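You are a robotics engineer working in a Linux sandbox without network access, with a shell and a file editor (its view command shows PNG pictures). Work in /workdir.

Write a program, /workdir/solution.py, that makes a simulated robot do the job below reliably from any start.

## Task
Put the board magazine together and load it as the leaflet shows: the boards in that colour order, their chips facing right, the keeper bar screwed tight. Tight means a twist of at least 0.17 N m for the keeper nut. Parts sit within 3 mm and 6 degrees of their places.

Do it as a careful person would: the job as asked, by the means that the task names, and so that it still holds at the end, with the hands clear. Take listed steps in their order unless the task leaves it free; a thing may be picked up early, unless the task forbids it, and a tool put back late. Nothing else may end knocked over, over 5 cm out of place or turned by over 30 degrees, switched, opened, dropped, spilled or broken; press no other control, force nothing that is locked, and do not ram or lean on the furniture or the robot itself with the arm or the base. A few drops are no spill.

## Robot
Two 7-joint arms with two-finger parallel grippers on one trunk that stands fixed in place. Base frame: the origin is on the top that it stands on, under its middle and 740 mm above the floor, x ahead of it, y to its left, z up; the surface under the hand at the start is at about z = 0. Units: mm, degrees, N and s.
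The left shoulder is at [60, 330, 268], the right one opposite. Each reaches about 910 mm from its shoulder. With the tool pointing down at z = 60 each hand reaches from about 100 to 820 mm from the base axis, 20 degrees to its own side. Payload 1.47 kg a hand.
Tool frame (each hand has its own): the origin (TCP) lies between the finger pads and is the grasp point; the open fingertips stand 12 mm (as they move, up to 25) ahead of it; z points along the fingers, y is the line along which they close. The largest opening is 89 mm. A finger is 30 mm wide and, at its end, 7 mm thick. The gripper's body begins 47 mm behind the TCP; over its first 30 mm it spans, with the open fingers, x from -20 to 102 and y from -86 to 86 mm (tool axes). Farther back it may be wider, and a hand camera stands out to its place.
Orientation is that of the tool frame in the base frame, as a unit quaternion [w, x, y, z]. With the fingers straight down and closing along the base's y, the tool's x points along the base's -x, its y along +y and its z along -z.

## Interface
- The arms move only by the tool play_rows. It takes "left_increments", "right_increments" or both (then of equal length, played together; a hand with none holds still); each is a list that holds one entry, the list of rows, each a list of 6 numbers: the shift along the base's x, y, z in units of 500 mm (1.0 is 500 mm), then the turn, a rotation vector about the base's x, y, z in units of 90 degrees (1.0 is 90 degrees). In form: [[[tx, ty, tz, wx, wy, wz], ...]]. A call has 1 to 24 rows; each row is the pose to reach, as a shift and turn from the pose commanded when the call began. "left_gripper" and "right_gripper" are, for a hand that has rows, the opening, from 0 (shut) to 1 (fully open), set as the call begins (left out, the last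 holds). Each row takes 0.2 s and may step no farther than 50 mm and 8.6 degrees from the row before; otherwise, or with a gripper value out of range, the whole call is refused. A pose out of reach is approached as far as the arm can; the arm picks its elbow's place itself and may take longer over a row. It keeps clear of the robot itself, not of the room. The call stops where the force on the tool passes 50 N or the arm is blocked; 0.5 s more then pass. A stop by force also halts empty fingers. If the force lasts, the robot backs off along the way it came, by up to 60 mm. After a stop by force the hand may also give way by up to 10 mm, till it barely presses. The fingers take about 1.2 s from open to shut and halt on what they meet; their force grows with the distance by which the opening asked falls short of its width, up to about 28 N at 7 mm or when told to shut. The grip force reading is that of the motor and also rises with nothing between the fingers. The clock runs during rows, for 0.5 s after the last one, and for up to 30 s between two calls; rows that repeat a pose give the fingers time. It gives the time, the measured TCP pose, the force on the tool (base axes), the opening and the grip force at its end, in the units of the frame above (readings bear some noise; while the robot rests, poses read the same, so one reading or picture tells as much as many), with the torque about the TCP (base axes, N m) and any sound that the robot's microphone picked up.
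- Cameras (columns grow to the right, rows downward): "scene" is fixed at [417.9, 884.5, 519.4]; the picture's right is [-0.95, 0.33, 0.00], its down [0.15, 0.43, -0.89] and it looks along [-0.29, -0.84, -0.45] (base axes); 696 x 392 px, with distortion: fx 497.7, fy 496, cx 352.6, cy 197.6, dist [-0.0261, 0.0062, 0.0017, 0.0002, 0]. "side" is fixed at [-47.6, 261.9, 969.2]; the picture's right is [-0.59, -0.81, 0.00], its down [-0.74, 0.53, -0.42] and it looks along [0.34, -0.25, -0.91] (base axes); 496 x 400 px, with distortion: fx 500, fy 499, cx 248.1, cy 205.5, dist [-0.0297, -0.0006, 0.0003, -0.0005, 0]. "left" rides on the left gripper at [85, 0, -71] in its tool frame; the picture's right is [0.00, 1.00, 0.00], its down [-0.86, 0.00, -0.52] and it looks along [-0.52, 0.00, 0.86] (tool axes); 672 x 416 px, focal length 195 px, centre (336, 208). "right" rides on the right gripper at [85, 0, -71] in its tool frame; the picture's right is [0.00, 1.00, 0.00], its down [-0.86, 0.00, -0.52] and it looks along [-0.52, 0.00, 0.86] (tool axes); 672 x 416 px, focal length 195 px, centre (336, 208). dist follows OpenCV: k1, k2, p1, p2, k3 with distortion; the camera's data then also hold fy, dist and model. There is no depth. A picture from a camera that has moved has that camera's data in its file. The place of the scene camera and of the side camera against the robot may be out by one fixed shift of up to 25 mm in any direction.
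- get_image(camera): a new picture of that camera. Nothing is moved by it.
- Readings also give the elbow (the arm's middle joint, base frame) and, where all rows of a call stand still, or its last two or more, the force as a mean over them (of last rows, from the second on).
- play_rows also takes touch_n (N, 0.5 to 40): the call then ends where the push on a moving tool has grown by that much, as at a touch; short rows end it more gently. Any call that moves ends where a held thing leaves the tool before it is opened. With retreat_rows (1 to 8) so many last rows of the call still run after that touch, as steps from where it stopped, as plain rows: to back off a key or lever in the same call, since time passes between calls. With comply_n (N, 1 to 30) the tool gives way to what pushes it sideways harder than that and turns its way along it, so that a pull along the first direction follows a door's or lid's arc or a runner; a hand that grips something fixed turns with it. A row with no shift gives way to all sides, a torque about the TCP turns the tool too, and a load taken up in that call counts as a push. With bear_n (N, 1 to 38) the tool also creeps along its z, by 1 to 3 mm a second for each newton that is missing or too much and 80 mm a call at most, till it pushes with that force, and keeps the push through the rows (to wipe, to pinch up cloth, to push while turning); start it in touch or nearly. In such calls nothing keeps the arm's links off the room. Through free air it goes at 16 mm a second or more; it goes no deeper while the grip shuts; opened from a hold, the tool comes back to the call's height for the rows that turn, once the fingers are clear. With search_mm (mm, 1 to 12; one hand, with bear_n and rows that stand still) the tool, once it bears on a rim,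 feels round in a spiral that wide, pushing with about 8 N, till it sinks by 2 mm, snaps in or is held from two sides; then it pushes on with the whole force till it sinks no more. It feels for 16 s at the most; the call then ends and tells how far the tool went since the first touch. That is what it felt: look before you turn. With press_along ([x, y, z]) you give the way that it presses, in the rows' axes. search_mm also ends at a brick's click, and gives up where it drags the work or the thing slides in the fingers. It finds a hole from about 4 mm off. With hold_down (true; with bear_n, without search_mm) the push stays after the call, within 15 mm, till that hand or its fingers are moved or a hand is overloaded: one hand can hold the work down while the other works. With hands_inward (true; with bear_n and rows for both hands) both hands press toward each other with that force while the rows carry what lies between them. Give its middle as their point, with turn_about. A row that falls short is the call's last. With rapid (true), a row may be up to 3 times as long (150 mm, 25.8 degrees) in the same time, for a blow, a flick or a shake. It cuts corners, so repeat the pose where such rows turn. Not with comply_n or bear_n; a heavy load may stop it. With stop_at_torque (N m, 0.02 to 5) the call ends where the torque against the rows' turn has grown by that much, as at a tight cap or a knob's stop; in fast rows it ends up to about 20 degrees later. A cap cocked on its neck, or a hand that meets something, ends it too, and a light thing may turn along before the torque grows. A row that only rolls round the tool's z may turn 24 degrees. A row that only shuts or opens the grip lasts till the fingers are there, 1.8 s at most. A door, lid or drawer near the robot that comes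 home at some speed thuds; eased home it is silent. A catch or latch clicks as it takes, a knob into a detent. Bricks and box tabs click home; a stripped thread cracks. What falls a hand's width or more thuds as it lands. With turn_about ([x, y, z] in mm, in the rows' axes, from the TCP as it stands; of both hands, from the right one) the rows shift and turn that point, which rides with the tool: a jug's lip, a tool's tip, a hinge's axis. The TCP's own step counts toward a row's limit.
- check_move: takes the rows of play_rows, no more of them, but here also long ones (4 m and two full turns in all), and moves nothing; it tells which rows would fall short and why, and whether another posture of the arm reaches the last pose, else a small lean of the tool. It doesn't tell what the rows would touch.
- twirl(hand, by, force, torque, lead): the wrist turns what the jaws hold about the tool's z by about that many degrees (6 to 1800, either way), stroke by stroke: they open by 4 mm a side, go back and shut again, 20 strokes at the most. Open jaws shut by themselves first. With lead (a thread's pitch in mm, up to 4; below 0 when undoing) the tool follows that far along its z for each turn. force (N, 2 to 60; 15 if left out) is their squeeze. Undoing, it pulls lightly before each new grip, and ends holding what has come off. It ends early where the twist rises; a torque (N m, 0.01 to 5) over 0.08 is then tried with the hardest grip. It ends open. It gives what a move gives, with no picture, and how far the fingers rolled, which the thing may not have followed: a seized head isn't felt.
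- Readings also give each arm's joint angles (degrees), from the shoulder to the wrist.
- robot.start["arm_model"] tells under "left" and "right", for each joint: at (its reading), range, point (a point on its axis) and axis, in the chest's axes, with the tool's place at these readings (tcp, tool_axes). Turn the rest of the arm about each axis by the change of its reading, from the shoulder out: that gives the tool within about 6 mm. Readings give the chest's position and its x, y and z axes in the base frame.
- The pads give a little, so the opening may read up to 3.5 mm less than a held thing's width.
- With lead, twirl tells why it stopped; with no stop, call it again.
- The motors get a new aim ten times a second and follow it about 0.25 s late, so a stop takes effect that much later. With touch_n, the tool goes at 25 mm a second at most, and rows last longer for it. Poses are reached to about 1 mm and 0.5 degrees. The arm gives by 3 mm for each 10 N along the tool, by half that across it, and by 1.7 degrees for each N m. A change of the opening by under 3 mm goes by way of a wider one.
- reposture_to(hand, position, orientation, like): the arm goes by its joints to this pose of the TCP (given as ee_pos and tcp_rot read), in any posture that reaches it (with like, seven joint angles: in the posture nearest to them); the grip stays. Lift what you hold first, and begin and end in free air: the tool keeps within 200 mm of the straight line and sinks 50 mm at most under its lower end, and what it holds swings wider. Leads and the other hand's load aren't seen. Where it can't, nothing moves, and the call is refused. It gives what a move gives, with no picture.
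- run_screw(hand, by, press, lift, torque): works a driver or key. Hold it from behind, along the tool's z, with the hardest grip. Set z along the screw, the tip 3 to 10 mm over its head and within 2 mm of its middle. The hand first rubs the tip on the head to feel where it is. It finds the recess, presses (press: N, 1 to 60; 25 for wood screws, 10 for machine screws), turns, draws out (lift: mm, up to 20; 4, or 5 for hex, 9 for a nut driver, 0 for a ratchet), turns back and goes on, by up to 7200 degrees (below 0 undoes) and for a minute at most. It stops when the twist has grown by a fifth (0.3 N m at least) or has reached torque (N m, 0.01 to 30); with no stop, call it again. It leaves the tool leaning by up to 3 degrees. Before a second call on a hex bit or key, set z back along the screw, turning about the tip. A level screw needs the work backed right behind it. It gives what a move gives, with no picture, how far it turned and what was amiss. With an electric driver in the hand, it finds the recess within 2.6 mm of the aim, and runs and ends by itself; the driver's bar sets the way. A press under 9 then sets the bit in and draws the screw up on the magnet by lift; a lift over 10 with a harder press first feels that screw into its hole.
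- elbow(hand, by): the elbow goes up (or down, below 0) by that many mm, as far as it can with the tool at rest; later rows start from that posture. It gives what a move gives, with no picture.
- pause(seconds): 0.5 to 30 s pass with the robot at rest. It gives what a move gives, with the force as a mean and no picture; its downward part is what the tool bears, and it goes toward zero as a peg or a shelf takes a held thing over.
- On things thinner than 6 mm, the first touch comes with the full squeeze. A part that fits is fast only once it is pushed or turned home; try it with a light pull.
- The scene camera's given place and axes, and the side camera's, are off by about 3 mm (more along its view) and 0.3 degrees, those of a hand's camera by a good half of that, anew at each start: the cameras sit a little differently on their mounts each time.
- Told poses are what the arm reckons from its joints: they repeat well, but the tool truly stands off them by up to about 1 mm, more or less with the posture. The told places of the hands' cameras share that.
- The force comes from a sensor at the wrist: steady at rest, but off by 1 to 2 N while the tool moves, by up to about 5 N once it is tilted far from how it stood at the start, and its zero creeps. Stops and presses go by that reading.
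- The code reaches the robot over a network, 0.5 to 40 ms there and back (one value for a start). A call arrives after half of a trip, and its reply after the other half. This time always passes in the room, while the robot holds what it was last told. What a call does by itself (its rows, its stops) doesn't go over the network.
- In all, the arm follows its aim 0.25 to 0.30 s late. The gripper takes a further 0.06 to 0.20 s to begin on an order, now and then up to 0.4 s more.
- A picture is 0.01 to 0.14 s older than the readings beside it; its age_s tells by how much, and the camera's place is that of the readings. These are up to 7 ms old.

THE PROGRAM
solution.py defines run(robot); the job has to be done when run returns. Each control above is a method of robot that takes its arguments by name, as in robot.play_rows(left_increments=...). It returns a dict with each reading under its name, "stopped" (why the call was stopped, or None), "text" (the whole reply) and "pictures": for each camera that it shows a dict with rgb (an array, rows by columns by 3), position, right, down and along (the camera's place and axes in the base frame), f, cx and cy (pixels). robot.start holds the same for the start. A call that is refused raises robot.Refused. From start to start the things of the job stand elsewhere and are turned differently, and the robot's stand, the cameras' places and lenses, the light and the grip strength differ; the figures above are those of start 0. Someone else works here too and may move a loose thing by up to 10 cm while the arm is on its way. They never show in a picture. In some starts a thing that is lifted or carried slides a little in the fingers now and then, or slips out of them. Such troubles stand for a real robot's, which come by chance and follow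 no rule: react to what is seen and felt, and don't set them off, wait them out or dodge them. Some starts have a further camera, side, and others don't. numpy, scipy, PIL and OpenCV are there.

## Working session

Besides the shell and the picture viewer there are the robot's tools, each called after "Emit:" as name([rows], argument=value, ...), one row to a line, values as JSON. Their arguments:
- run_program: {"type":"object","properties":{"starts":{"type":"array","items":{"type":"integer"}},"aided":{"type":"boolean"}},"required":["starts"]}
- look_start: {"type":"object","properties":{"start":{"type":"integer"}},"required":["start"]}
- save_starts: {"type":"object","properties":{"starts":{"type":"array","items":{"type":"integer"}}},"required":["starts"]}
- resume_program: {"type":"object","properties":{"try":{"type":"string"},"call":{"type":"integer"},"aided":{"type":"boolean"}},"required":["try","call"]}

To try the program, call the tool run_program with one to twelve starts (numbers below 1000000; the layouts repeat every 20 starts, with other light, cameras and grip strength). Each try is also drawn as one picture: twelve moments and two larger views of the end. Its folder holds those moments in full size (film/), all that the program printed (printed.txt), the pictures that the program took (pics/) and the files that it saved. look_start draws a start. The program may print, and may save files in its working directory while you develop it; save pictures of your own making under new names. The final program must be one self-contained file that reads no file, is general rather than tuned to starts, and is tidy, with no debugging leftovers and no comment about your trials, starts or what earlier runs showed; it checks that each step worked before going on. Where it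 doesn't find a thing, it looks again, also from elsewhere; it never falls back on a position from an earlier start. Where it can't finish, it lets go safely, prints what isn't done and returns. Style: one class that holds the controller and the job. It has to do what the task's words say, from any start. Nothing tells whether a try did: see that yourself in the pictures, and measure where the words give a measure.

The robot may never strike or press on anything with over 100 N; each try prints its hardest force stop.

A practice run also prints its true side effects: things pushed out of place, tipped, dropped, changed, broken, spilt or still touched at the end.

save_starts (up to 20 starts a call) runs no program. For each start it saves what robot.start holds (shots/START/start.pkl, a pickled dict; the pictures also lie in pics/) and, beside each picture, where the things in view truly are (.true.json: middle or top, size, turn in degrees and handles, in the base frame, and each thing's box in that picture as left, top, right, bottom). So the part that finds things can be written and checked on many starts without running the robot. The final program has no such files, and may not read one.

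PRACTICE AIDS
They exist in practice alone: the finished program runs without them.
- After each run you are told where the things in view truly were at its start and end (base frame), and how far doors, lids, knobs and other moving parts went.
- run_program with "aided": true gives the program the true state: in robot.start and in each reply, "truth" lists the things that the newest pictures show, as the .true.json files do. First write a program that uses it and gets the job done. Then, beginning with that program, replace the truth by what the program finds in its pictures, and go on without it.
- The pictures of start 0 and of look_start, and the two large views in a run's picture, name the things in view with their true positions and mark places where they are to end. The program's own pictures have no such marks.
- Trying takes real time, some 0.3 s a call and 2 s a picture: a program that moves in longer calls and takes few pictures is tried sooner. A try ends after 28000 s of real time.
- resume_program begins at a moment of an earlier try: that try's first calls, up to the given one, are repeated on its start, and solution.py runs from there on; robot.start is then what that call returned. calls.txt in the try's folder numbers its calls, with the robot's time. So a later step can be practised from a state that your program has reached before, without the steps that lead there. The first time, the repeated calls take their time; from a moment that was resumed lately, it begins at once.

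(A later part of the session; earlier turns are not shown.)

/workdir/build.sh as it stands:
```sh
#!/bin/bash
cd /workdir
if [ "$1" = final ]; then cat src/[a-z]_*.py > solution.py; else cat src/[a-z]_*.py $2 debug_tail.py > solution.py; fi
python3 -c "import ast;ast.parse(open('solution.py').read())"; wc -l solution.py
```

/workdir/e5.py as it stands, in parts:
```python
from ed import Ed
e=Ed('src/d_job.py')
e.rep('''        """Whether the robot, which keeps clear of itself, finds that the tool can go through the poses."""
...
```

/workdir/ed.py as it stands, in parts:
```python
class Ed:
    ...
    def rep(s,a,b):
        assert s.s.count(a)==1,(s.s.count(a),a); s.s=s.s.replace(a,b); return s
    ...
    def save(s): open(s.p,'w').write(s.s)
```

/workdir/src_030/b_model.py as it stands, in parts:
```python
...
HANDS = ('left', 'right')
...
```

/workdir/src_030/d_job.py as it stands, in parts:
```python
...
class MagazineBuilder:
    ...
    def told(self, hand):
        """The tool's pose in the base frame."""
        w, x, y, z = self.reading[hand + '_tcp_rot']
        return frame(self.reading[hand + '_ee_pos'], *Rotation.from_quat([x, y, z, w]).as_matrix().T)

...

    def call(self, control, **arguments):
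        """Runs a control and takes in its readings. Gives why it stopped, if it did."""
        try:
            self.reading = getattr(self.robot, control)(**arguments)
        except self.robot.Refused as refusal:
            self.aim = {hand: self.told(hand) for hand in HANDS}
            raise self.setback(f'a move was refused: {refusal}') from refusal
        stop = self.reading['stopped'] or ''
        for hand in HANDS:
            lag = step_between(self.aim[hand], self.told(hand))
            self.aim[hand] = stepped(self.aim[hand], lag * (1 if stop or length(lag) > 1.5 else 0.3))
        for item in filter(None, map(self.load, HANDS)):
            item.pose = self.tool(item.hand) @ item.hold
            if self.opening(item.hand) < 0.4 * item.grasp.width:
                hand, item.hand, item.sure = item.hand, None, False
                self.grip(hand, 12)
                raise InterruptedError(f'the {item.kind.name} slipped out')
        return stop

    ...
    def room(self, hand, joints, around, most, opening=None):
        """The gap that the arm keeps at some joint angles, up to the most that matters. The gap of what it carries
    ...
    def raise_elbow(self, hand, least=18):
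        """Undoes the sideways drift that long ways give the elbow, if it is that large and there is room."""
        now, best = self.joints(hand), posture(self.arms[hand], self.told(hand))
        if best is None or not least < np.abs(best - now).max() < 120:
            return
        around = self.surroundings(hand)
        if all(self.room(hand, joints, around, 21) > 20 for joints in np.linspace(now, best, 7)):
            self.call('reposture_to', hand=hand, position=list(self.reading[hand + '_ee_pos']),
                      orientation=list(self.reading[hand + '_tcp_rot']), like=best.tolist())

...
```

```bash
cd /workdir; for s in 180 185 187 193 194 195; do echo == $s; grep -nE "veto|noroute|!!" runs/030_start$s/log.txt | cut -c1-300 | awk 'NR<=7 || NR>36'; done
```

```text
== 180
78:  130.9    23 !! call the wall slipped out
127:  228.9    48   noroute right from [ 34.5  -4.4 146. ] to [-36.  210.  120.6] [ 48.   8.  17. 122.  -3.  48. -23.] room 30 piece 0 vs beige [56.  0.  4.] 20 | [ 78.  48.   0.  64.  -0.  68. -12.] room 21.7 piece 0 vs beige [56.  0.  4.] 20 |
533:  996.4   130   noroute left from [106.7 198.6 199.2] to [-134.3 -124.2  119.5] [  8.   2. -20. 124.  17.  99.  18.] room 30 piece 0 vs beige [56.  0.  4.] 20 | [ 84. -16.   0. 153.  -0.  43.  84.] room 30 piece 10 vs unknown [-250.9 -120.   101.8] 10.5 |
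== 185
519:  916.1   101   noroute left from [ 22.8 252.3 199.2] to [-246.5 -197.7   69.4] [-32. -20.   0. 148.  34.  88.  36.] room 30 piece 0 vs beige [56.  0.  4.] 20 | [ 93.  12.  -0. 130.  -0.  37. 123.] room 30 piece 0 vs beige [56.  0.  4.] 20 |
526:  939.4   104   veto left [-247.1 -198.8   69.8] -> [-246.5 -197.7   69.4] 52 left hand would fall short: row 7, 8, 9, 10, 11, 12, 13 (row 7: the arm would meet the robot's body; short by 31.0 mm and 9.0 degrees; another posture of the arm reaches the last pose)
527:  939.4   105   noroute left from [-247.1 -198.8   69.8] to [-246.5 -197.7   69.4] [-28. -25. 119. 128.  33.  43.  99.] room 16.4 piece 2 vs unknown [-345.7  -69.2  309.8] 5.5 | [ 93.  12.  -0. 130.   0.  37. -27.] room 30 piece 18 vs unknown [-260.3 -340.7  267.7] 17.8 |
== 187
531:  973.2   117   veto left [ 83.5 224.4 199.6] -> [-130.9 -405.4   63.7] 31 left hand would fall short: row 15, 16 (row 15: the arm would meet the robot's body; short by 15.0 mm and 0.0 degrees; no clear posture reaches the last pose from here)
532:  973.2   117   veto left [ 83.5 224.4 199.6] -> [-130.9 -405.4   63.7] 33 left hand would fall short: row 17 (row 17: the arm would meet the robot's body; short by 49.0 mm and 0.0 degrees; no clear posture reaches the last pose from here)
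533:  973.2   117   veto left [ 83.5 224.4 199.6] -> [-130.9 -405.4   63.7] 31 left hand would fall short: row 16 (row 16: the arm would meet the robot's body; short by 42.0 mm and 0.0 degrees; no clear posture reaches the last pose from here)
534:  973.2   117   veto left [ 83.5 224.4 199.6] -> [-130.9 -405.4   63.7] 33 left hand would fall short: row 17 (row 17: the arm would meet the robot's body; short by 48.0 mm and 0.0 degrees; no clear posture reaches the last pose from here)
535:  973.2   117   veto left [ 83.5 224.4 199.6] -> [-130.9 -405.4   63.7] 31 left hand would fall short: row 16 (row 16: the arm would meet the robot's body; short by 36.0 mm and 0.0 degrees; no clear posture reaches the last pose from here)
536:  973.2   117   veto left [ 83.5 224.4 199.6] -> [-130.9 -405.4   63.7] 43 left hand would fall short: row 22 (row 22: the arm would meet the robot's body; short by 38.0 mm and 0.0 degrees; no clear posture reaches the last pose from here)
537:  973.2   118   veto left [ 83.5 224.4 199.6] -> [-130.9 -405.4   63.7] 36 left hand would fall short: row 18 (row 18: the arm would meet the robot's body; short by 24.0 mm and 0.0 degrees; no clear posture reaches the last pose from here)
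572:  987.4   121   veto left [ 91.8   7.1 806.3] -> [-130.9 -405.4   63.7] 48 left hand would fall short: row 15, 16 (row 15: the arm would meet the other arm; short by 33.0 mm and 1.0 degrees; no clear posture reaches the last pose from here)
573:  987.4   121   veto left [ 91.8   7.1 806.3] -> [-130.9 -405.4   63.7] 47 left hand would fall short: row 24 (row 24: the arm would meet the robot's body; short by 13.0 mm and 0.0 degrees; no clear posture reaches the last pose from here)
574:  987.4   122   noroute left from [ 91.8   7.1 806.3] to [-130.9 -405.4   63.7] [ 28. -35.   0.  78.   1.  72.  -1.] room 30 piece 0 vs beige [56.  0.  4.] 20 | [77. 34.  1. 99. 29. 56. 89.] room 30 piece 4 vs unknown [-174.8 -499.4  153.3] 17.0 |
575:  987.4   122 !! travel the left hand has no free way
582:  997.0   122   veto left [-156.7 -356.7  108.1] -> [ -84.4 -405.4  163.4] 26 left hand would fall short: row 5, 6, 7, 8, 9, 10, 11, 12, 13 (row 5: the arm would meet the other arm; short by 5.0 mm and 5.0 degrees; another posture of the arm reaches the last pose)
587: 1004.7   123   veto left [ -85.2 -406.   162.4] -> [-156.1 -359.1  109. ] 31 left hand would fall short: row 6, 7, 8, 9, 10, 11, 12, 13, 14, 15, 16 (row 6: the arm would meet the other arm; short by 13.0 mm and 9.0 degrees; another posture of the arm reaches the last pose)
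== 193
148:  254.0    34 !! call the end plate slipped out
317:  540.6    73   noroute left from [ 92.6  56.3 804.9] to [-31.4 254.6 198. ] [ 29. -35.   0.  78.   0.  72.  -0.] room 30 piece 0 vs beige [56.  0.  4.] 20 | [-66. -36.   1. 160.  26.  99.  28.] room 29.0 piece 0 vs unknown [-86.4  75.7 288.4] 9.7 |
318:  540.6    73 !! travel the left hand has no free way
339:  566.0    78   noroute left from [ 93.4  57.  805. ] to [126.  280.  161.8] [ 29. -35.   0.  78.   0.  72.  -0.] room 30 piece 0 vs beige [56.  0.  4.] 20 | [-13. -28.  -0. 155.   0.  53. -13.] room -32.1 piece 0 vs unknown [-88.5  78.8 274.9] -10.7 |
580: 1077.9   120   veto left [ -20.6 -417.6   69.5] -> [ -20.5 -392.    63.5] 26 left hand would fall short: row 9, 10, 11, 12, 13 (row 9: the arm would meet the robot's body; short by 3.0 mm and 6.0 degrees; another posture of the arm reaches the last pose)
581: 1077.9   120   veto left [ -20.6 -417.6   69.5] -> [ -20.5 -392.    63.5] 31 left hand would fall short: row 8, 9, 10, 11, 12, 13, 14, 15, 16 (row 8: the arm would meet the other arm; short by 5.0 mm and 8.0 degrees; another posture of the arm reaches the last pose)
== 194
539:  963.7   127   veto left [ -80.3 -317.2  109.3] -> [ -79.8 -363.8   89.6] 50 left hand would fall short: row 14, 15 (row 14: the arm would meet the other arm; short by 2.0 mm and 12.0 degrees; no clear posture reaches the last pose from here; it does with the tool turned by [-15.0, 1.0, 0.0] de
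== 195
472:  725.3    88 !! take the fingers did not get hold of the keeper nut
```

```bash
cd /workdir; cat ed.py | head -20; python3 - <<'E'
from ed import Ed
e = Ed('src/d_job.py')
e.rep('''    def call(self, control, **arguments):
        """Runs a control and takes in its readings. Gives why it stopped, if it did."""
        try:
            self.reading = getattr(self.robot, control)(**arguments)
        except self.robot.Refused as refusal:
            self.aim = {hand: self.told(hand) for hand in HANDS}
''', '''    def call(self, control, optional=False, **arguments):
        """Runs a control and takes in its readings. Gives why it stopped, if it did."""
        try:
            self.reading = getattr(self.robot, control)(**arguments)
        except self.robot.Refused as refusal:
            if optional:
                return str(refusal)
            self.aim = {hand: self.told(hand) for hand in HANDS}
''')
e.rep('''        """Undoes the sideways drift that long ways give the elbow, if it is that large and there is room."""''',
      '''        """Undoes the sideways drift that long ways give the elbow, if it is that large and the arm can."""''')
e.rep('''            self.call('reposture_to', hand=hand, position=list(self.reading[hand + '_ee_pos']),''',
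      '''            self.call('reposture_to', optional=True, hand=hand, position=list(self.reading[hand + '_ee_pos']),''')
e.save()
E
awk 'length>120' src/*; head -42 debug_tail.py | grep -n "call" | cut -c1-220
```

```text
class Ed:
    def __init__(s,p): s.p='/workdir/'+p; s.s=open(s.p).read()
    def rep(s,a,b):
        assert s.s.count(a)==1,(s.s.count(a),a); s.s=s.s.replace(a,b); return s
    def span(s,a,b,new):
        i=s.s.index(a); j=s.s.index(b,i+1); s.s=s.s[:i]+new+s.s[j:]; return s
    def save(s): open(s.p,'w').write(s.s)
24:def _after_call(self, r, control, **k):
29:_wrap('call', after=_after_call)
41:    caller = traceback.extract_stack(limit=2)[0].name
42:    if (caller == 'inspect' or traceback.extract_stack(limit=3)[0].name == 'check_hold' and caller == '<genexpr>') or (caller == 'register' and seen < 0.7):
```

```bash
cd /workdir; cat src/a_geom.py | head -40; cat src/b_model.py
```

```text
"""Builds the board magazine from its kit and loads it as the leaflet shows.

Poses are 4 x 4 matrices (mm). The job is planned in the kit's frame: its origin lies on the table under the
middle of the magazine's base, x points away from the robot, y to the left and z up. Every picture is first
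matched to a model of the kit, so that parts, their places and the hands are all measured against the kit.
"""
from functools import lru_cache
from itertools import islice, product, takewhile
from types import SimpleNamespace

import cv2
import numpy as np
from scipy.optimize import least_squares
from scipy.spatial.transform import Rotation


# ---------------------------------------------------------------- poses

def shift(x=0.0, y=0.0, z=0.0):
    pose = np.eye(4)
    pose[:3, 3] = x, y, z
    return pose


def twist(six):
    """The pose of a shift (mm) and a rotation vector (degrees)."""
    pose = shift(*six[:3])
    pose[:3, :3] = cv2.Rodrigues(np.radians(np.array(six[3:], float)))[0]
    return pose


def untwist(pose):
    return np.r_[pose[:3, 3], Rotation.from_matrix(pose[:3, :3]).as_rotvec(degrees=True)]


def turn(x=0.0, y=0.0, z=0.0):
    return twist([0, 0, 0, x, y, z])


def frame(origin, x, y, z):


# ---------------------------------------------------------------- the kit and its parts

PAINT = {'table': (72, 88, 106), 'beige': (134, 126, 110), 'foam': (166, 135, 135), 'grey': (136, 137, 141),
         'label': (200, 194, 182), 'black': (36, 35, 34), 'groove': (8, 8, 8), 'bright': (205, 205, 210),
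         'steel': (100, 101, 104), 'yellow': (156, 130, 44), 'red': (125, 36, 36), 'green': (34, 96, 58),
         'blue': (33, 56, 104), 'paper': (175, 172, 165), 'room': (140, 137, 128), 'dull': (129, 127, 130)}
COLOURS = ('red', 'green', 'blue')
SIDES = (1, -1)
STUD_Y, STUD_TOP = 123.5, 136.5
WALL_X, PLATE_Y = 38.3, 95.5
GROOVES = 77.0 - 22.0 * np.arange(8)

KIT = joined(
    solid((-69, 181), 360, (0, 8), 'beige'),
    solid(56, 138, (8, 28), 'grey'),
    solid((-54, -48), 30, (28, 28.3), 'label'),
    solid((118, 174), 118.3, (8, 20), 'foam'),
    *(solid((-2, 174.6), (s * 175.3, s * 304.1), (8, 20), 'foam') for s in SIDES),
    *(solid((-46, -26), (s * 162, s * 286), (8, 20), 'foam') for s in SIDES))
KIT_FITTINGS = joined(
    solid((-370, 440), 620, (-50, 0), 'table'),
    *(solid((75, 101), (s * 76, s * 84), (8, 16), 'foam') for s in SIDES),
    *(placed(shift(y=s * STUD_Y), solid(radius, radius, (28, top), 'steel', True))
      for s in SIDES for radius, top in ((7, 117), (4, STUD_TOP))))

GROUND = joined(KIT_FITTINGS[:1], KIT[:1])

LEAFLET_LEAN = 60.0
LEAFLET = joined(placed(turn(y=-LEAFLET_LEAN), solid((0, 297), 210, (-4, 0), 'paper')),
                 solid((0, 190), 210, (-4, 0), 'paper'))
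PLAN_HEIGHT, PLAN_Y, PLAN_SCALE = 45.6, -99.8, 0.614


def wall_solids():
    """Like all flat parts, the wall lies along its x with its top toward z. Its ribs face -y."""
    return joined(solid(108, 2, (-36, 14), 'black'), solid(93.3, 2, (14, 36), 'black'),
                  solid(88, (-5, -2), (-22, 36), 'black'),
                  *(solid((s * 97.7, s * 108), 2, (14, 36), 'black') for s in SIDES),
                  *(solid((x - 1.2, x + 1.2), (-5.05, -4.9), (-22, 30), 'groove') for x in GROOVES))


def plate_solids():
    return joined(solid(52, 2, (0, 22), 'yellow'), solid(36.1, 2, (-22, 0), 'yellow'),
                  *(solid((s * 40.5, s * 52), 2, (-22, 0), 'yellow') for s in SIDES))


def board_solids(colour='unknown'):
    """The chips face -y."""
    return joined(solid(36, 0.8, 44, colour), solid(30, 3.5, (32, 44), colour),
                  solid((-28, -20), (-6.8, -0.8), 24, 'black'), solid((19.5, 28.5), (-6.8, -0.8), 24, 'green'),
                  solid(7, (-3.3, -0.8), (-8, 13), 'black'))


def bar_solids(lean=0.0):
    """Bare steel: its upper face is bright only while it lies level, and its sides mirror what is beside them."""
    return joined(solid(135, 11, (3.9, 4), 'dull' if lean > 13 else 'bright'),
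                  solid(135, 11, 3.9, 'dull' if lean > 65 else 'steel'),
                  *(placed(shift(x=s * STUD_Y), solid(4.5, 4.5, (4, 4.05), 'black', True)) for s in SIDES))


def nut_solids():
    """A thumb nut: a disc round the origin, with its hub below."""
    return joined(solid(12, 12, 4, 'red', True), solid(6, 6, (-10, -4), 'red', True),
                  solid(3, 3, (-10.05, 4.05), 'black', True))


# ---------------------------------------------------------------- the robot

HANDS = ('left', 'right')
SIDE, OTHER = {'left': 1, 'right': -1}, {'left': 'right', 'right': 'left'}
HOVER = 60.0
LEANS = ((0, 0), (1, 0), (-1, 0), (0, 1), (0, -1))
FULL_OPENING = 88.8
CAMERA = squared(frame((85, 0, -71), (0, 1, 0), (-0.857, 0, -0.515), (-0.515, 0, 0.857)))
PARKED = np.array([30.0, -35.0, 0.0, 78.0, 0.0, 72.0, 0.0])
# The mast between the arms, and the room's wall behind the table.
STAND = joined(solid(52, 52, (0, 85), is_round=True), solid((-110, 72), 26, (85, 117)),
               strut((-10, 0, 110), (-110, 0, 510), 16, 16, True), solid((680, 720), 1500, (0, 1500)))


def fingertip(opening):
    """How far the fingertips stand ahead of the TCP."""
    return np.sqrt(55 ** 2 - (opening / 2 - 8.7) ** 2) - 30


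@lru_cache(maxsize=64)
def hand_solids(opening):
    """The gripper, its camera and the wrist, in the tool's frame."""
    tip, gap = fingertip(opening), opening / 2
    knee_y, knee_z = (np.interp(opening, (0, 30, 60, 89), run) for run in ((46, 60, 71, 80), (-43, -48, -56, -68)))
    fingers = [piece for s in SIDES for piece in (
        solid(16, (s * gap, s * (gap + 7)), (tip - 40, tip)),
        solid(8.5, (s * gap, s * (gap + 14.6)), (tip - 40, tip - 10.5)),
        solid(6, (s * gap, s * (gap + 21)), (tip - 50, tip - 34)),
        strut((0, s * (gap + 15), tip - 42), (0, s * knee_y, knee_z), 6, 6),
        strut((0, s * knee_y, knee_z), (0, s * 42, -82), 6, 6),
        strut((0, s * (gap + 8), tip - 40), (0, s * 16, -62), 14, 6))]
    return joined(*fingers, solid((-25, 35), 54, (-80, -47)), solid(38, 54, (-150, -80)),
                  solid(39, 39, (-290, -150), is_round=True), solid((-57, -30), 16, (-120, -80)),
                  solid((35, 80), 8, (-125, -88)), solid((66, 108), 20, (-104, -62)))


def arm_model(start, hand):
    given, chest = start['arm_model'][hand], np.array(start['chest position'])
    axes = unit(np.array(given['axis'], float))
    return SimpleNamespace(at=np.array(given['at']), limits=np.array(given['range']).T, axes=axes,
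                           points=np.array(given['point']) + chest, cross=np.cross(axes[:, None], -np.eye(3)),
                           tool=squared(frame(given['tcp'] + chest, *given['tool_axes'])))


def forward(arm, joints):
    """The tool's pose, and a point on each joint's axis with that axis."""
    angle = np.radians(joints - arm.at)[:, None, None]
    links = np.tile(np.eye(4), (7, 1, 1))
    links[:, :3, :3] += np.sin(angle) * arm.cross + (1 - np.cos(angle)) * (arm.cross @ arm.cross)
    links[:, :3, 3] = arm.points - np.einsum('kij,kj->ki', links[:, :3, :3], arm.points)
    for k in range(1, 7):
        links[k] = links[k - 1] @ links[k]
    points = np.einsum('kij,kj->ki', links[:, :3, :3], arm.points) + links[:, :3, 3]
    return links[6] @ arm.tool, points, np.einsum('kij,kj->ki', links[:, :3, :3], arm.axes)


def follow(arm, goal, joints, rounds=8, elbow_up=0, limit=3):
    """The joint angles that the least change leads to at the goal, or None if they are out of range.
    In the first elbow_up rounds the elbow is also raised, and the wrist's rolls may wrap round."""
    joints = np.array(joints, float)
    for k in range(rounds):
        tool, points, axes = forward(arm, joints)
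        error = np.r_[(goal - tool)[:3, 3] / 300, cv2.Rodrigues(goal[:3, :3] @ tool[:3, :3].T)[0][:, 0]]
        if k >= elbow_up and length(error) < 1e-3:
            inside = (joints > arm.limits[0] + limit) & (joints < arm.limits[1] - limit)
            return joints if inside.all() else None
        jacobian = np.vstack([np.cross(axes, tool[:3, 3] - points).T / 300, axes.T])
        solver = jacobian.T @ inverse(jacobian @ jacobian.T + 1e-4 * np.eye(6))
        change = solver @ error
        if k < elbow_up:
            rise = np.r_[np.cross(axes[:3], points[3] - points[:3])[:, 2] / 300, 0, 0, 0, 0]
            rise[2] -= 0.15 * np.radians(joints[2])
            change += (np.eye(7) - solver @ jacobian) @ rise
        joints += np.degrees(change) * min(1, 0.35 / max(np.abs(change).max(), 1e-9))
        if elbow_up:
            joints[[4, 6]] = (joints[[4, 6]] + 180) % 360 - 180
            joints[[3, 5]] = np.maximum(joints[[3, 5]], 5)
    return None


def posture(arm, goal):
    """Joint angles with the elbow up that reach the goal, or None."""
    wrist = moved(goal, (0, 0, -250)) - arm.points[0]
    joints = np.array([arm.axes[0, 2] * np.degrees(np.arctan2(wrist[1], wrist[0])), -15, 0, 140, 0, 65, 0])
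    tool, _, axes = forward(arm, joints)
    joints[6] = step_between(tool, goal)[3:] @ axes[6]
    return follow(arm, goal, joints, rounds=40, elbow_up=22)


def strain(joints):
    """A cost for a posture: least with the elbow well bent, and high where it is folded or stretched out."""
    return abs(joints[3] - 130) / 50 + max(joints[3] - 170, 0) / 3 + max(55 - joints[3], 0) / 10


def arm_solids(arm, joints):
    """The column in two pieces, the shoulder, which bulges inward, and the links of the arm, in the base frame."""
    _, points, axes = forward(arm, joints)
    foot = points[0] * (1, 1, 0)
    return joined(strut(foot, foot + (0, 0, 14), 64, 64, True), strut(foot, points[0] + (0, 0, 45), 48, 48, True),
                  strut(points[1], points[1] - 135 * np.sign(foot[1]) * axes[1], 55, 55, True),
                  strut(0.55 * points[1] + 0.45 * points[3], points[3], 52, 52, True),
                  strut(points[3], points[5], 48, 48, True), strut(points[5], points[6], 42, 42, True))


# ---------------------------------------------------------------- how each kind of part is handled

X, Y, Z = np.eye(3)


def grasps(width, point, toward, closing, tilts, cost=0.0, placing=True, aside=0.0):
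    """Ways to hold a part with the fingertips at a point of it, or aside of that, as tool poses in the part's
    frame. A grasp that is not for placing only serves to pick the part up and get a better hold of it."""
    return [SimpleNamespace(width=width, cost=cost + abs(tilt) / 15, placing=placing,
                            pose=frame(point, np.cross(way, toward), way, toward) @ turn(y=tilt)
                            @ shift(aside * np.sign(tilt), 0, -fingertip(width)))
            for way in (closing, -closing) for tilt in {*tilts, *(-tilt for tilt in tilts)}]


def edge_grasps(width, closing, places):
    """Ways to take a part that lies on one face by two opposite edges."""
    return [grasp for s in SIDES for place, cost in places for depth in (6, 4.5, 3, 1.5)
            for grasp in grasps(width, place + s * depth * Y, s * Y, closing, (0, 15, 30), cost - depth / 2 + 3, False)]


def pinches(width, toward, places):
    """Ways to pinch a thin part that leans on something by the edge that is free."""
    return [grasp for place in places for grasp in grasps(width, place, toward, Y, (0, 20, 40), 0, False)]


def kind(name, half, ways, stroke, needed, drop, give=1.5, turns=(0,), flips=(), search=False, play=0.0, slack=18):
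    """half: half the part's size. stroke: how far it goes down from first meeting its seat; needed: how much
    of that holds it; drop: how far above its seat it may be let go; give: how far the hand may sink while the part
    is caught. turns: about its z, the ways it may be put in; flips: the turns after which it looks much the same;
    search: whether it may feel for its seat; play: the kit's axis along which its seat leaves it free;
    slack: how much wider the fingers may open for it."""
    return SimpleNamespace(name=name, half=np.array(half, float), thin=half[1] <= 2, grasps=ways, stroke=stroke,
                           needed=needed, drop=drop, give=give, turns=turns, flips=flips, search=search, play=play,
                           slack=slack)


HALF_TURNS = (turn(x=180), turn(y=180), turn(z=180))
WALL = kind('wall', (108, 2, 36), [
    *(grasp for x in (0, -12, 12) for grasp in grasps(7, (x, -1.5, 12), -Z, Y, (0, 12), abs(x) / 8)),
    *edge_grasps(72, Z, [(x * X, abs(abs(x) - 36) / 12) for x in (-80, -54, -36, -18, 18, 36, 54, 80)]),
    *(grasp for x in (-66, -44, 44, 66) for y in (-2.3, -3.1)  # by the ribs alone
      for grasp in grasps(58, (x, y, 7), Y, Z, (0,), abs(x) / 12 - 2 * y - 2, False)),
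    *pinches(7, Z, [(x, -1.5, -10) for x in (0, -35, 35, -70, 70)]),
    *pinches(7, -Z, [(x, -1.5, 16) for x in (-70, 70)]),
    *(grasp for s in SIDES for grasp in pinches(4, -s * X, [(s * 91, 0, z) for z in (0, -18)]))],
    stroke=14, needed=11.5, drop=1, flips=HALF_TURNS, search=True, play=Y)
PLATE = kind('end plate', (52, 2, 22), [
    *(grasp for x, tilts in ((15, (0,)), (7, (15, 22)), (0, (22, 30, 38))) for s in SIDES[:1 + bool(x)]
      for depth in (16, 12) for grasp in grasps(4, (s * x, 0, 22 - depth), -Z, Y, tilts, x / 15 + 12 - 0.75 * depth)),
    *edge_grasps(44, Z, [(x * X, (32 - abs(x)) / 8) for x in (-32, -20, 20, 32)]),
    *pinches(4, Z, [(x, 0, -9) for x in (0, -25, 25)]),
    *(grasp for s in SIDES for grasp in pinches(4, -s * X, [(s * 37, 0, z) for z in (4, -6)]))],
    stroke=44, needed=34, drop=17, give=4, turns=(0, 180), flips=HALF_TURNS[:1], search=True)
BOARD = kind('board', (36, 0.8, 44), [
    *(grasp for x in (0, -10, 10) for grasp in grasps(7, (x, 0, 25), -Z, Y, (0, 10, 20), abs(x) / 5)),
    *edge_grasps(72, X, [(z * Z, abs(z) / 15) for z in (-28, -14, 0, 14)]),
    *pinches(1.6, Z, [(x, 0, -31) for x in (0, -16, 16)]),
    *(grasp for s in SIDES for grasp in pinches(7.6, -s * X, [(s * 17, -3, z) for z in (0, -14)]))],
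    stroke=58, needed=30, drop=14, flips=HALF_TURNS)
BAR = kind('keeper bar', (135, 11, 4), [
    *(grasp for x in (0, -10, 10) for roll in (0, -11, 11, -20, 20) for depth in (4.5, 3.5)
      for toward, closing in [moved(turn(x=roll), (-Z, Y))]
      for grasp in grasps(22 + abs(roll) / 12, x * X + depth * toward, toward, closing, (0,),
                          abs(x) / 4 + abs(roll) / 15 - depth + 4.5)),
    *(grasp for s in SIDES for x in (-40, 40) for depth in (17, 10)
      for grasp in grasps(8, (x, s * (depth - 11), 0), s * Y, Z, (0,), (17 - depth) / 4, False))],
    stroke=19.5, needed=11, drop=6, turns=(0, 180), search=True, slack=4.5)
NUT = kind('keeper nut', (12, 12, 4), [
    *(grasp for yaw in range(0, 180, 15) for depth in (7, 4, 1.5) for aside in (0, 8, -8)
      for grasp in grasps(24, -depth * Z, -Z, moved(turn(z=yaw), Y), (15, 30, 45, 60) if aside else (0, 15, 30, 45),
                          (7 - depth) / 4 + abs(aside) / 12, aside=aside)),
    *(grasp for yaw in range(0, 180, 15) for grasp in grasps(12, -5.7 * Z, Z, moved(turn(z=yaw), Y), (0,), 0, False))],
    stroke=5.7, needed=3.5, drop=0, turns=range(0, 360, 30), flips=HALF_TURNS[:1], search=True, play=Z)
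NUT_STARTED, NUT_HOME, NUT_TWIST = 141.0, 135.0, 0.25


def part(of_kind, solids, pose, goal=None):
    """A part. pose: where it was last seen, and sure: whether it should still be there; store: its place in the kit;
    goal: its place in the magazine; hand, hold and grasp: who holds it, its pose in that tool's frame, and how;
    haunts: the spots from which it had to be dragged."""
    return SimpleNamespace(kind=of_kind, solids=solids, pose=pose, sure=pose is not None, store=pose, goal=goal,
                           hand=None, hold=None, grasp=None, haunts=[])


def crowding(of_kind, grasp):
    """A cost for a first grasp: how little room it leaves for the other hand to take the part over."""
    giver = placed(grasp.pose, hand_solids(grasp.width))
    gap = max(clearance(giver, placed(other.pose, hand_solids(other.width + 14)), 20) - other.cost
              for other in of_kind.grasps if other.placing and other.cost < 1.6)
    return (20 - gap) / 2 + 40 * (gap < 7)


def flips_of(of_kind, pose):
    """The pose, and those in which such a part looks much the same."""
    return [pose, *(pose @ flip for flip in of_kind.flips)]


def foot_of(item):
    """The middle of the lower edge of a thin part that stands in a slot, with upright axes; else None."""
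    if not item.kind.thin or item.hand or lean_of(item.pose) > 11:
        return None
    return shift(*moved(item.pose, -item.kind.half[2] * Z)) @ turn(z=heading(item.pose))


def steadied(item):
    """The pose in which to grip a part: upright if it leans in a slot, level if it is thick and seems to tilt."""
    foot = foot_of(item)
    if foot is not None:
        return foot @ shift(z=item.kind.half[2])
    if not item.kind.thin and not item.hand and lean_of(item.pose) < 13:
        return shift(*item.pose[:3, 3]) @ turn(z=heading(item.pose))
    return item.pose


def error_of(item):
    """How far the part is from its goal: the shift in the kit's axes, and the angle."""
    errors = [step_between(item.goal @ turn(z=yaw), item.pose) for yaw in item.kind.turns]
    angle = lean_of(item.pose) if item.kind is NUT else min(length(error[3:]) for error in errors)
    return errors[0][:3], angle


def lowered(pose, solids, onto):
    """The pose at which the solids, let down from above, meet the others."""
    for _ in range(80):
        gap = clearance(placed(pose, solids), onto)
        if gap < 0.2:
            break
        pose = shift(z=-max(gap, 0.5)) @ pose
    return pose


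def can_rest(of_kind, pose, solids, known):
    """Whether a part can lie so: on something, above the ground, and sunk in only if it stands on edge in a slot."""
    solids = placed(pose, solids)
    deepest = -5 if of_kind.thin and abs(pose[2, 1]) > 0.3 else -np.inf
    return deepest < clearance(solids, known) < 5 and clearance(solids, GROUND) > -3


def rests_of_nut(point, known):
    """The ways in which a nut can lie under a point: on its hub, on its back, tipped over or on its rim."""
    return [lowered(shift(*point + 15 * Z) @ turn(z=yaw) @ turn(x=lean), nut_solids(), known)
            for yaw, lean in ((0, 0), (0, 180), *product(range(0, 360, 45), (45, 90)))]


def rests_of_bar(pose, known):
    """The ways in which the bar can lie about a pose: level, tilted into a gap or on its edge."""
    side = unit(np.cross(Z, pose[:3, 0]))
    level = frame(pose[:3, 3] + 14 * Z, pose[:3, 0], side, np.cross(pose[:3, 0], side))
    return [lowered(level @ shift(y=aside) @ turn(x=roll), bar_solids(), known)
            for aside in (-6, -3, 0, 3, 6) for roll in (-35, -18, 0, 18, 35, 90)]


def slides(item, known):
    """The level shifts that nothing keeps a strayed part from, each with the pose in which the part would end.
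    It may ride up on what it leans on, and it lies down flat where it can."""
    face = item.pose[:3, item.kind.half.argmin()] * np.copysign(1, item.pose[2, item.kind.half.argmin()])
    flat = stepped(item.pose, np.r_[0, 0, 0, unit(np.cross(face, Z)) * np.degrees(np.arccos(min(face[2], 1)))])
    least = min(clearance(placed(shift(z=2.5) @ item.pose, item.solids), known), 0) - 1
    for angle in range(0, 360, 30):
        along = turn(z=angle)[:3, 0]
        slope = max(-face @ along / face[2], 0) if face[2] > 0.6 else 0
        for distance in range(10, 101, 10):
            pose = shift(*distance * along + (2.5 + min(distance * slope, 14)) * Z) @ item.pose
            if clearance(placed(pose, item.solids), known) < least:
                break
            if distance in (20, 40, 70, 100):
                ends = [lowered(end, item.solids, known) for end in (pose, shift(*distance * along + 40 * Z) @ flat)]
                yield distance * along, min(ends, key=lambda end: end[2, 3])


def spanning(near, far):
    """The pose of what spans the walls, where these stand so far along their slots."""
    return shift(y=(near + far) / 2) @ turn(z=np.degrees((far - near) / (2 * WALL_X)))


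def is_near(pose, place):
    return length(step_between(place, pose) / (5, 5, 5, 10, 10, 10)) < 1


def is_home(item):
    if item.hand or not item.sure:
        return False
    offset, angle = error_of(item)
    return length(offset[:2]) < 3.3 and -8 < offset[2] < 2.2 and angle < (20 if item.kind is NUT else 4.5)


def stands_high(item):
    """Whether the part is in its seat, but has not gone all the way down."""
    offset, angle = error_of(item)
    return item.kind is not NUT and length(offset[:2]) < 4.5 and 0 < offset[2] < item.kind.stroke and angle < 10
```

```bash
cd /workdir; ./build.sh final; python3 -m pyflakes solution.py 2>&1 | head; grep -n "open(\|pickle\|truth\|_log" solution.py | head; cp solution.py final_031.py
```

```text
1889 solution.py
python3.13: No module named pyflakes
```

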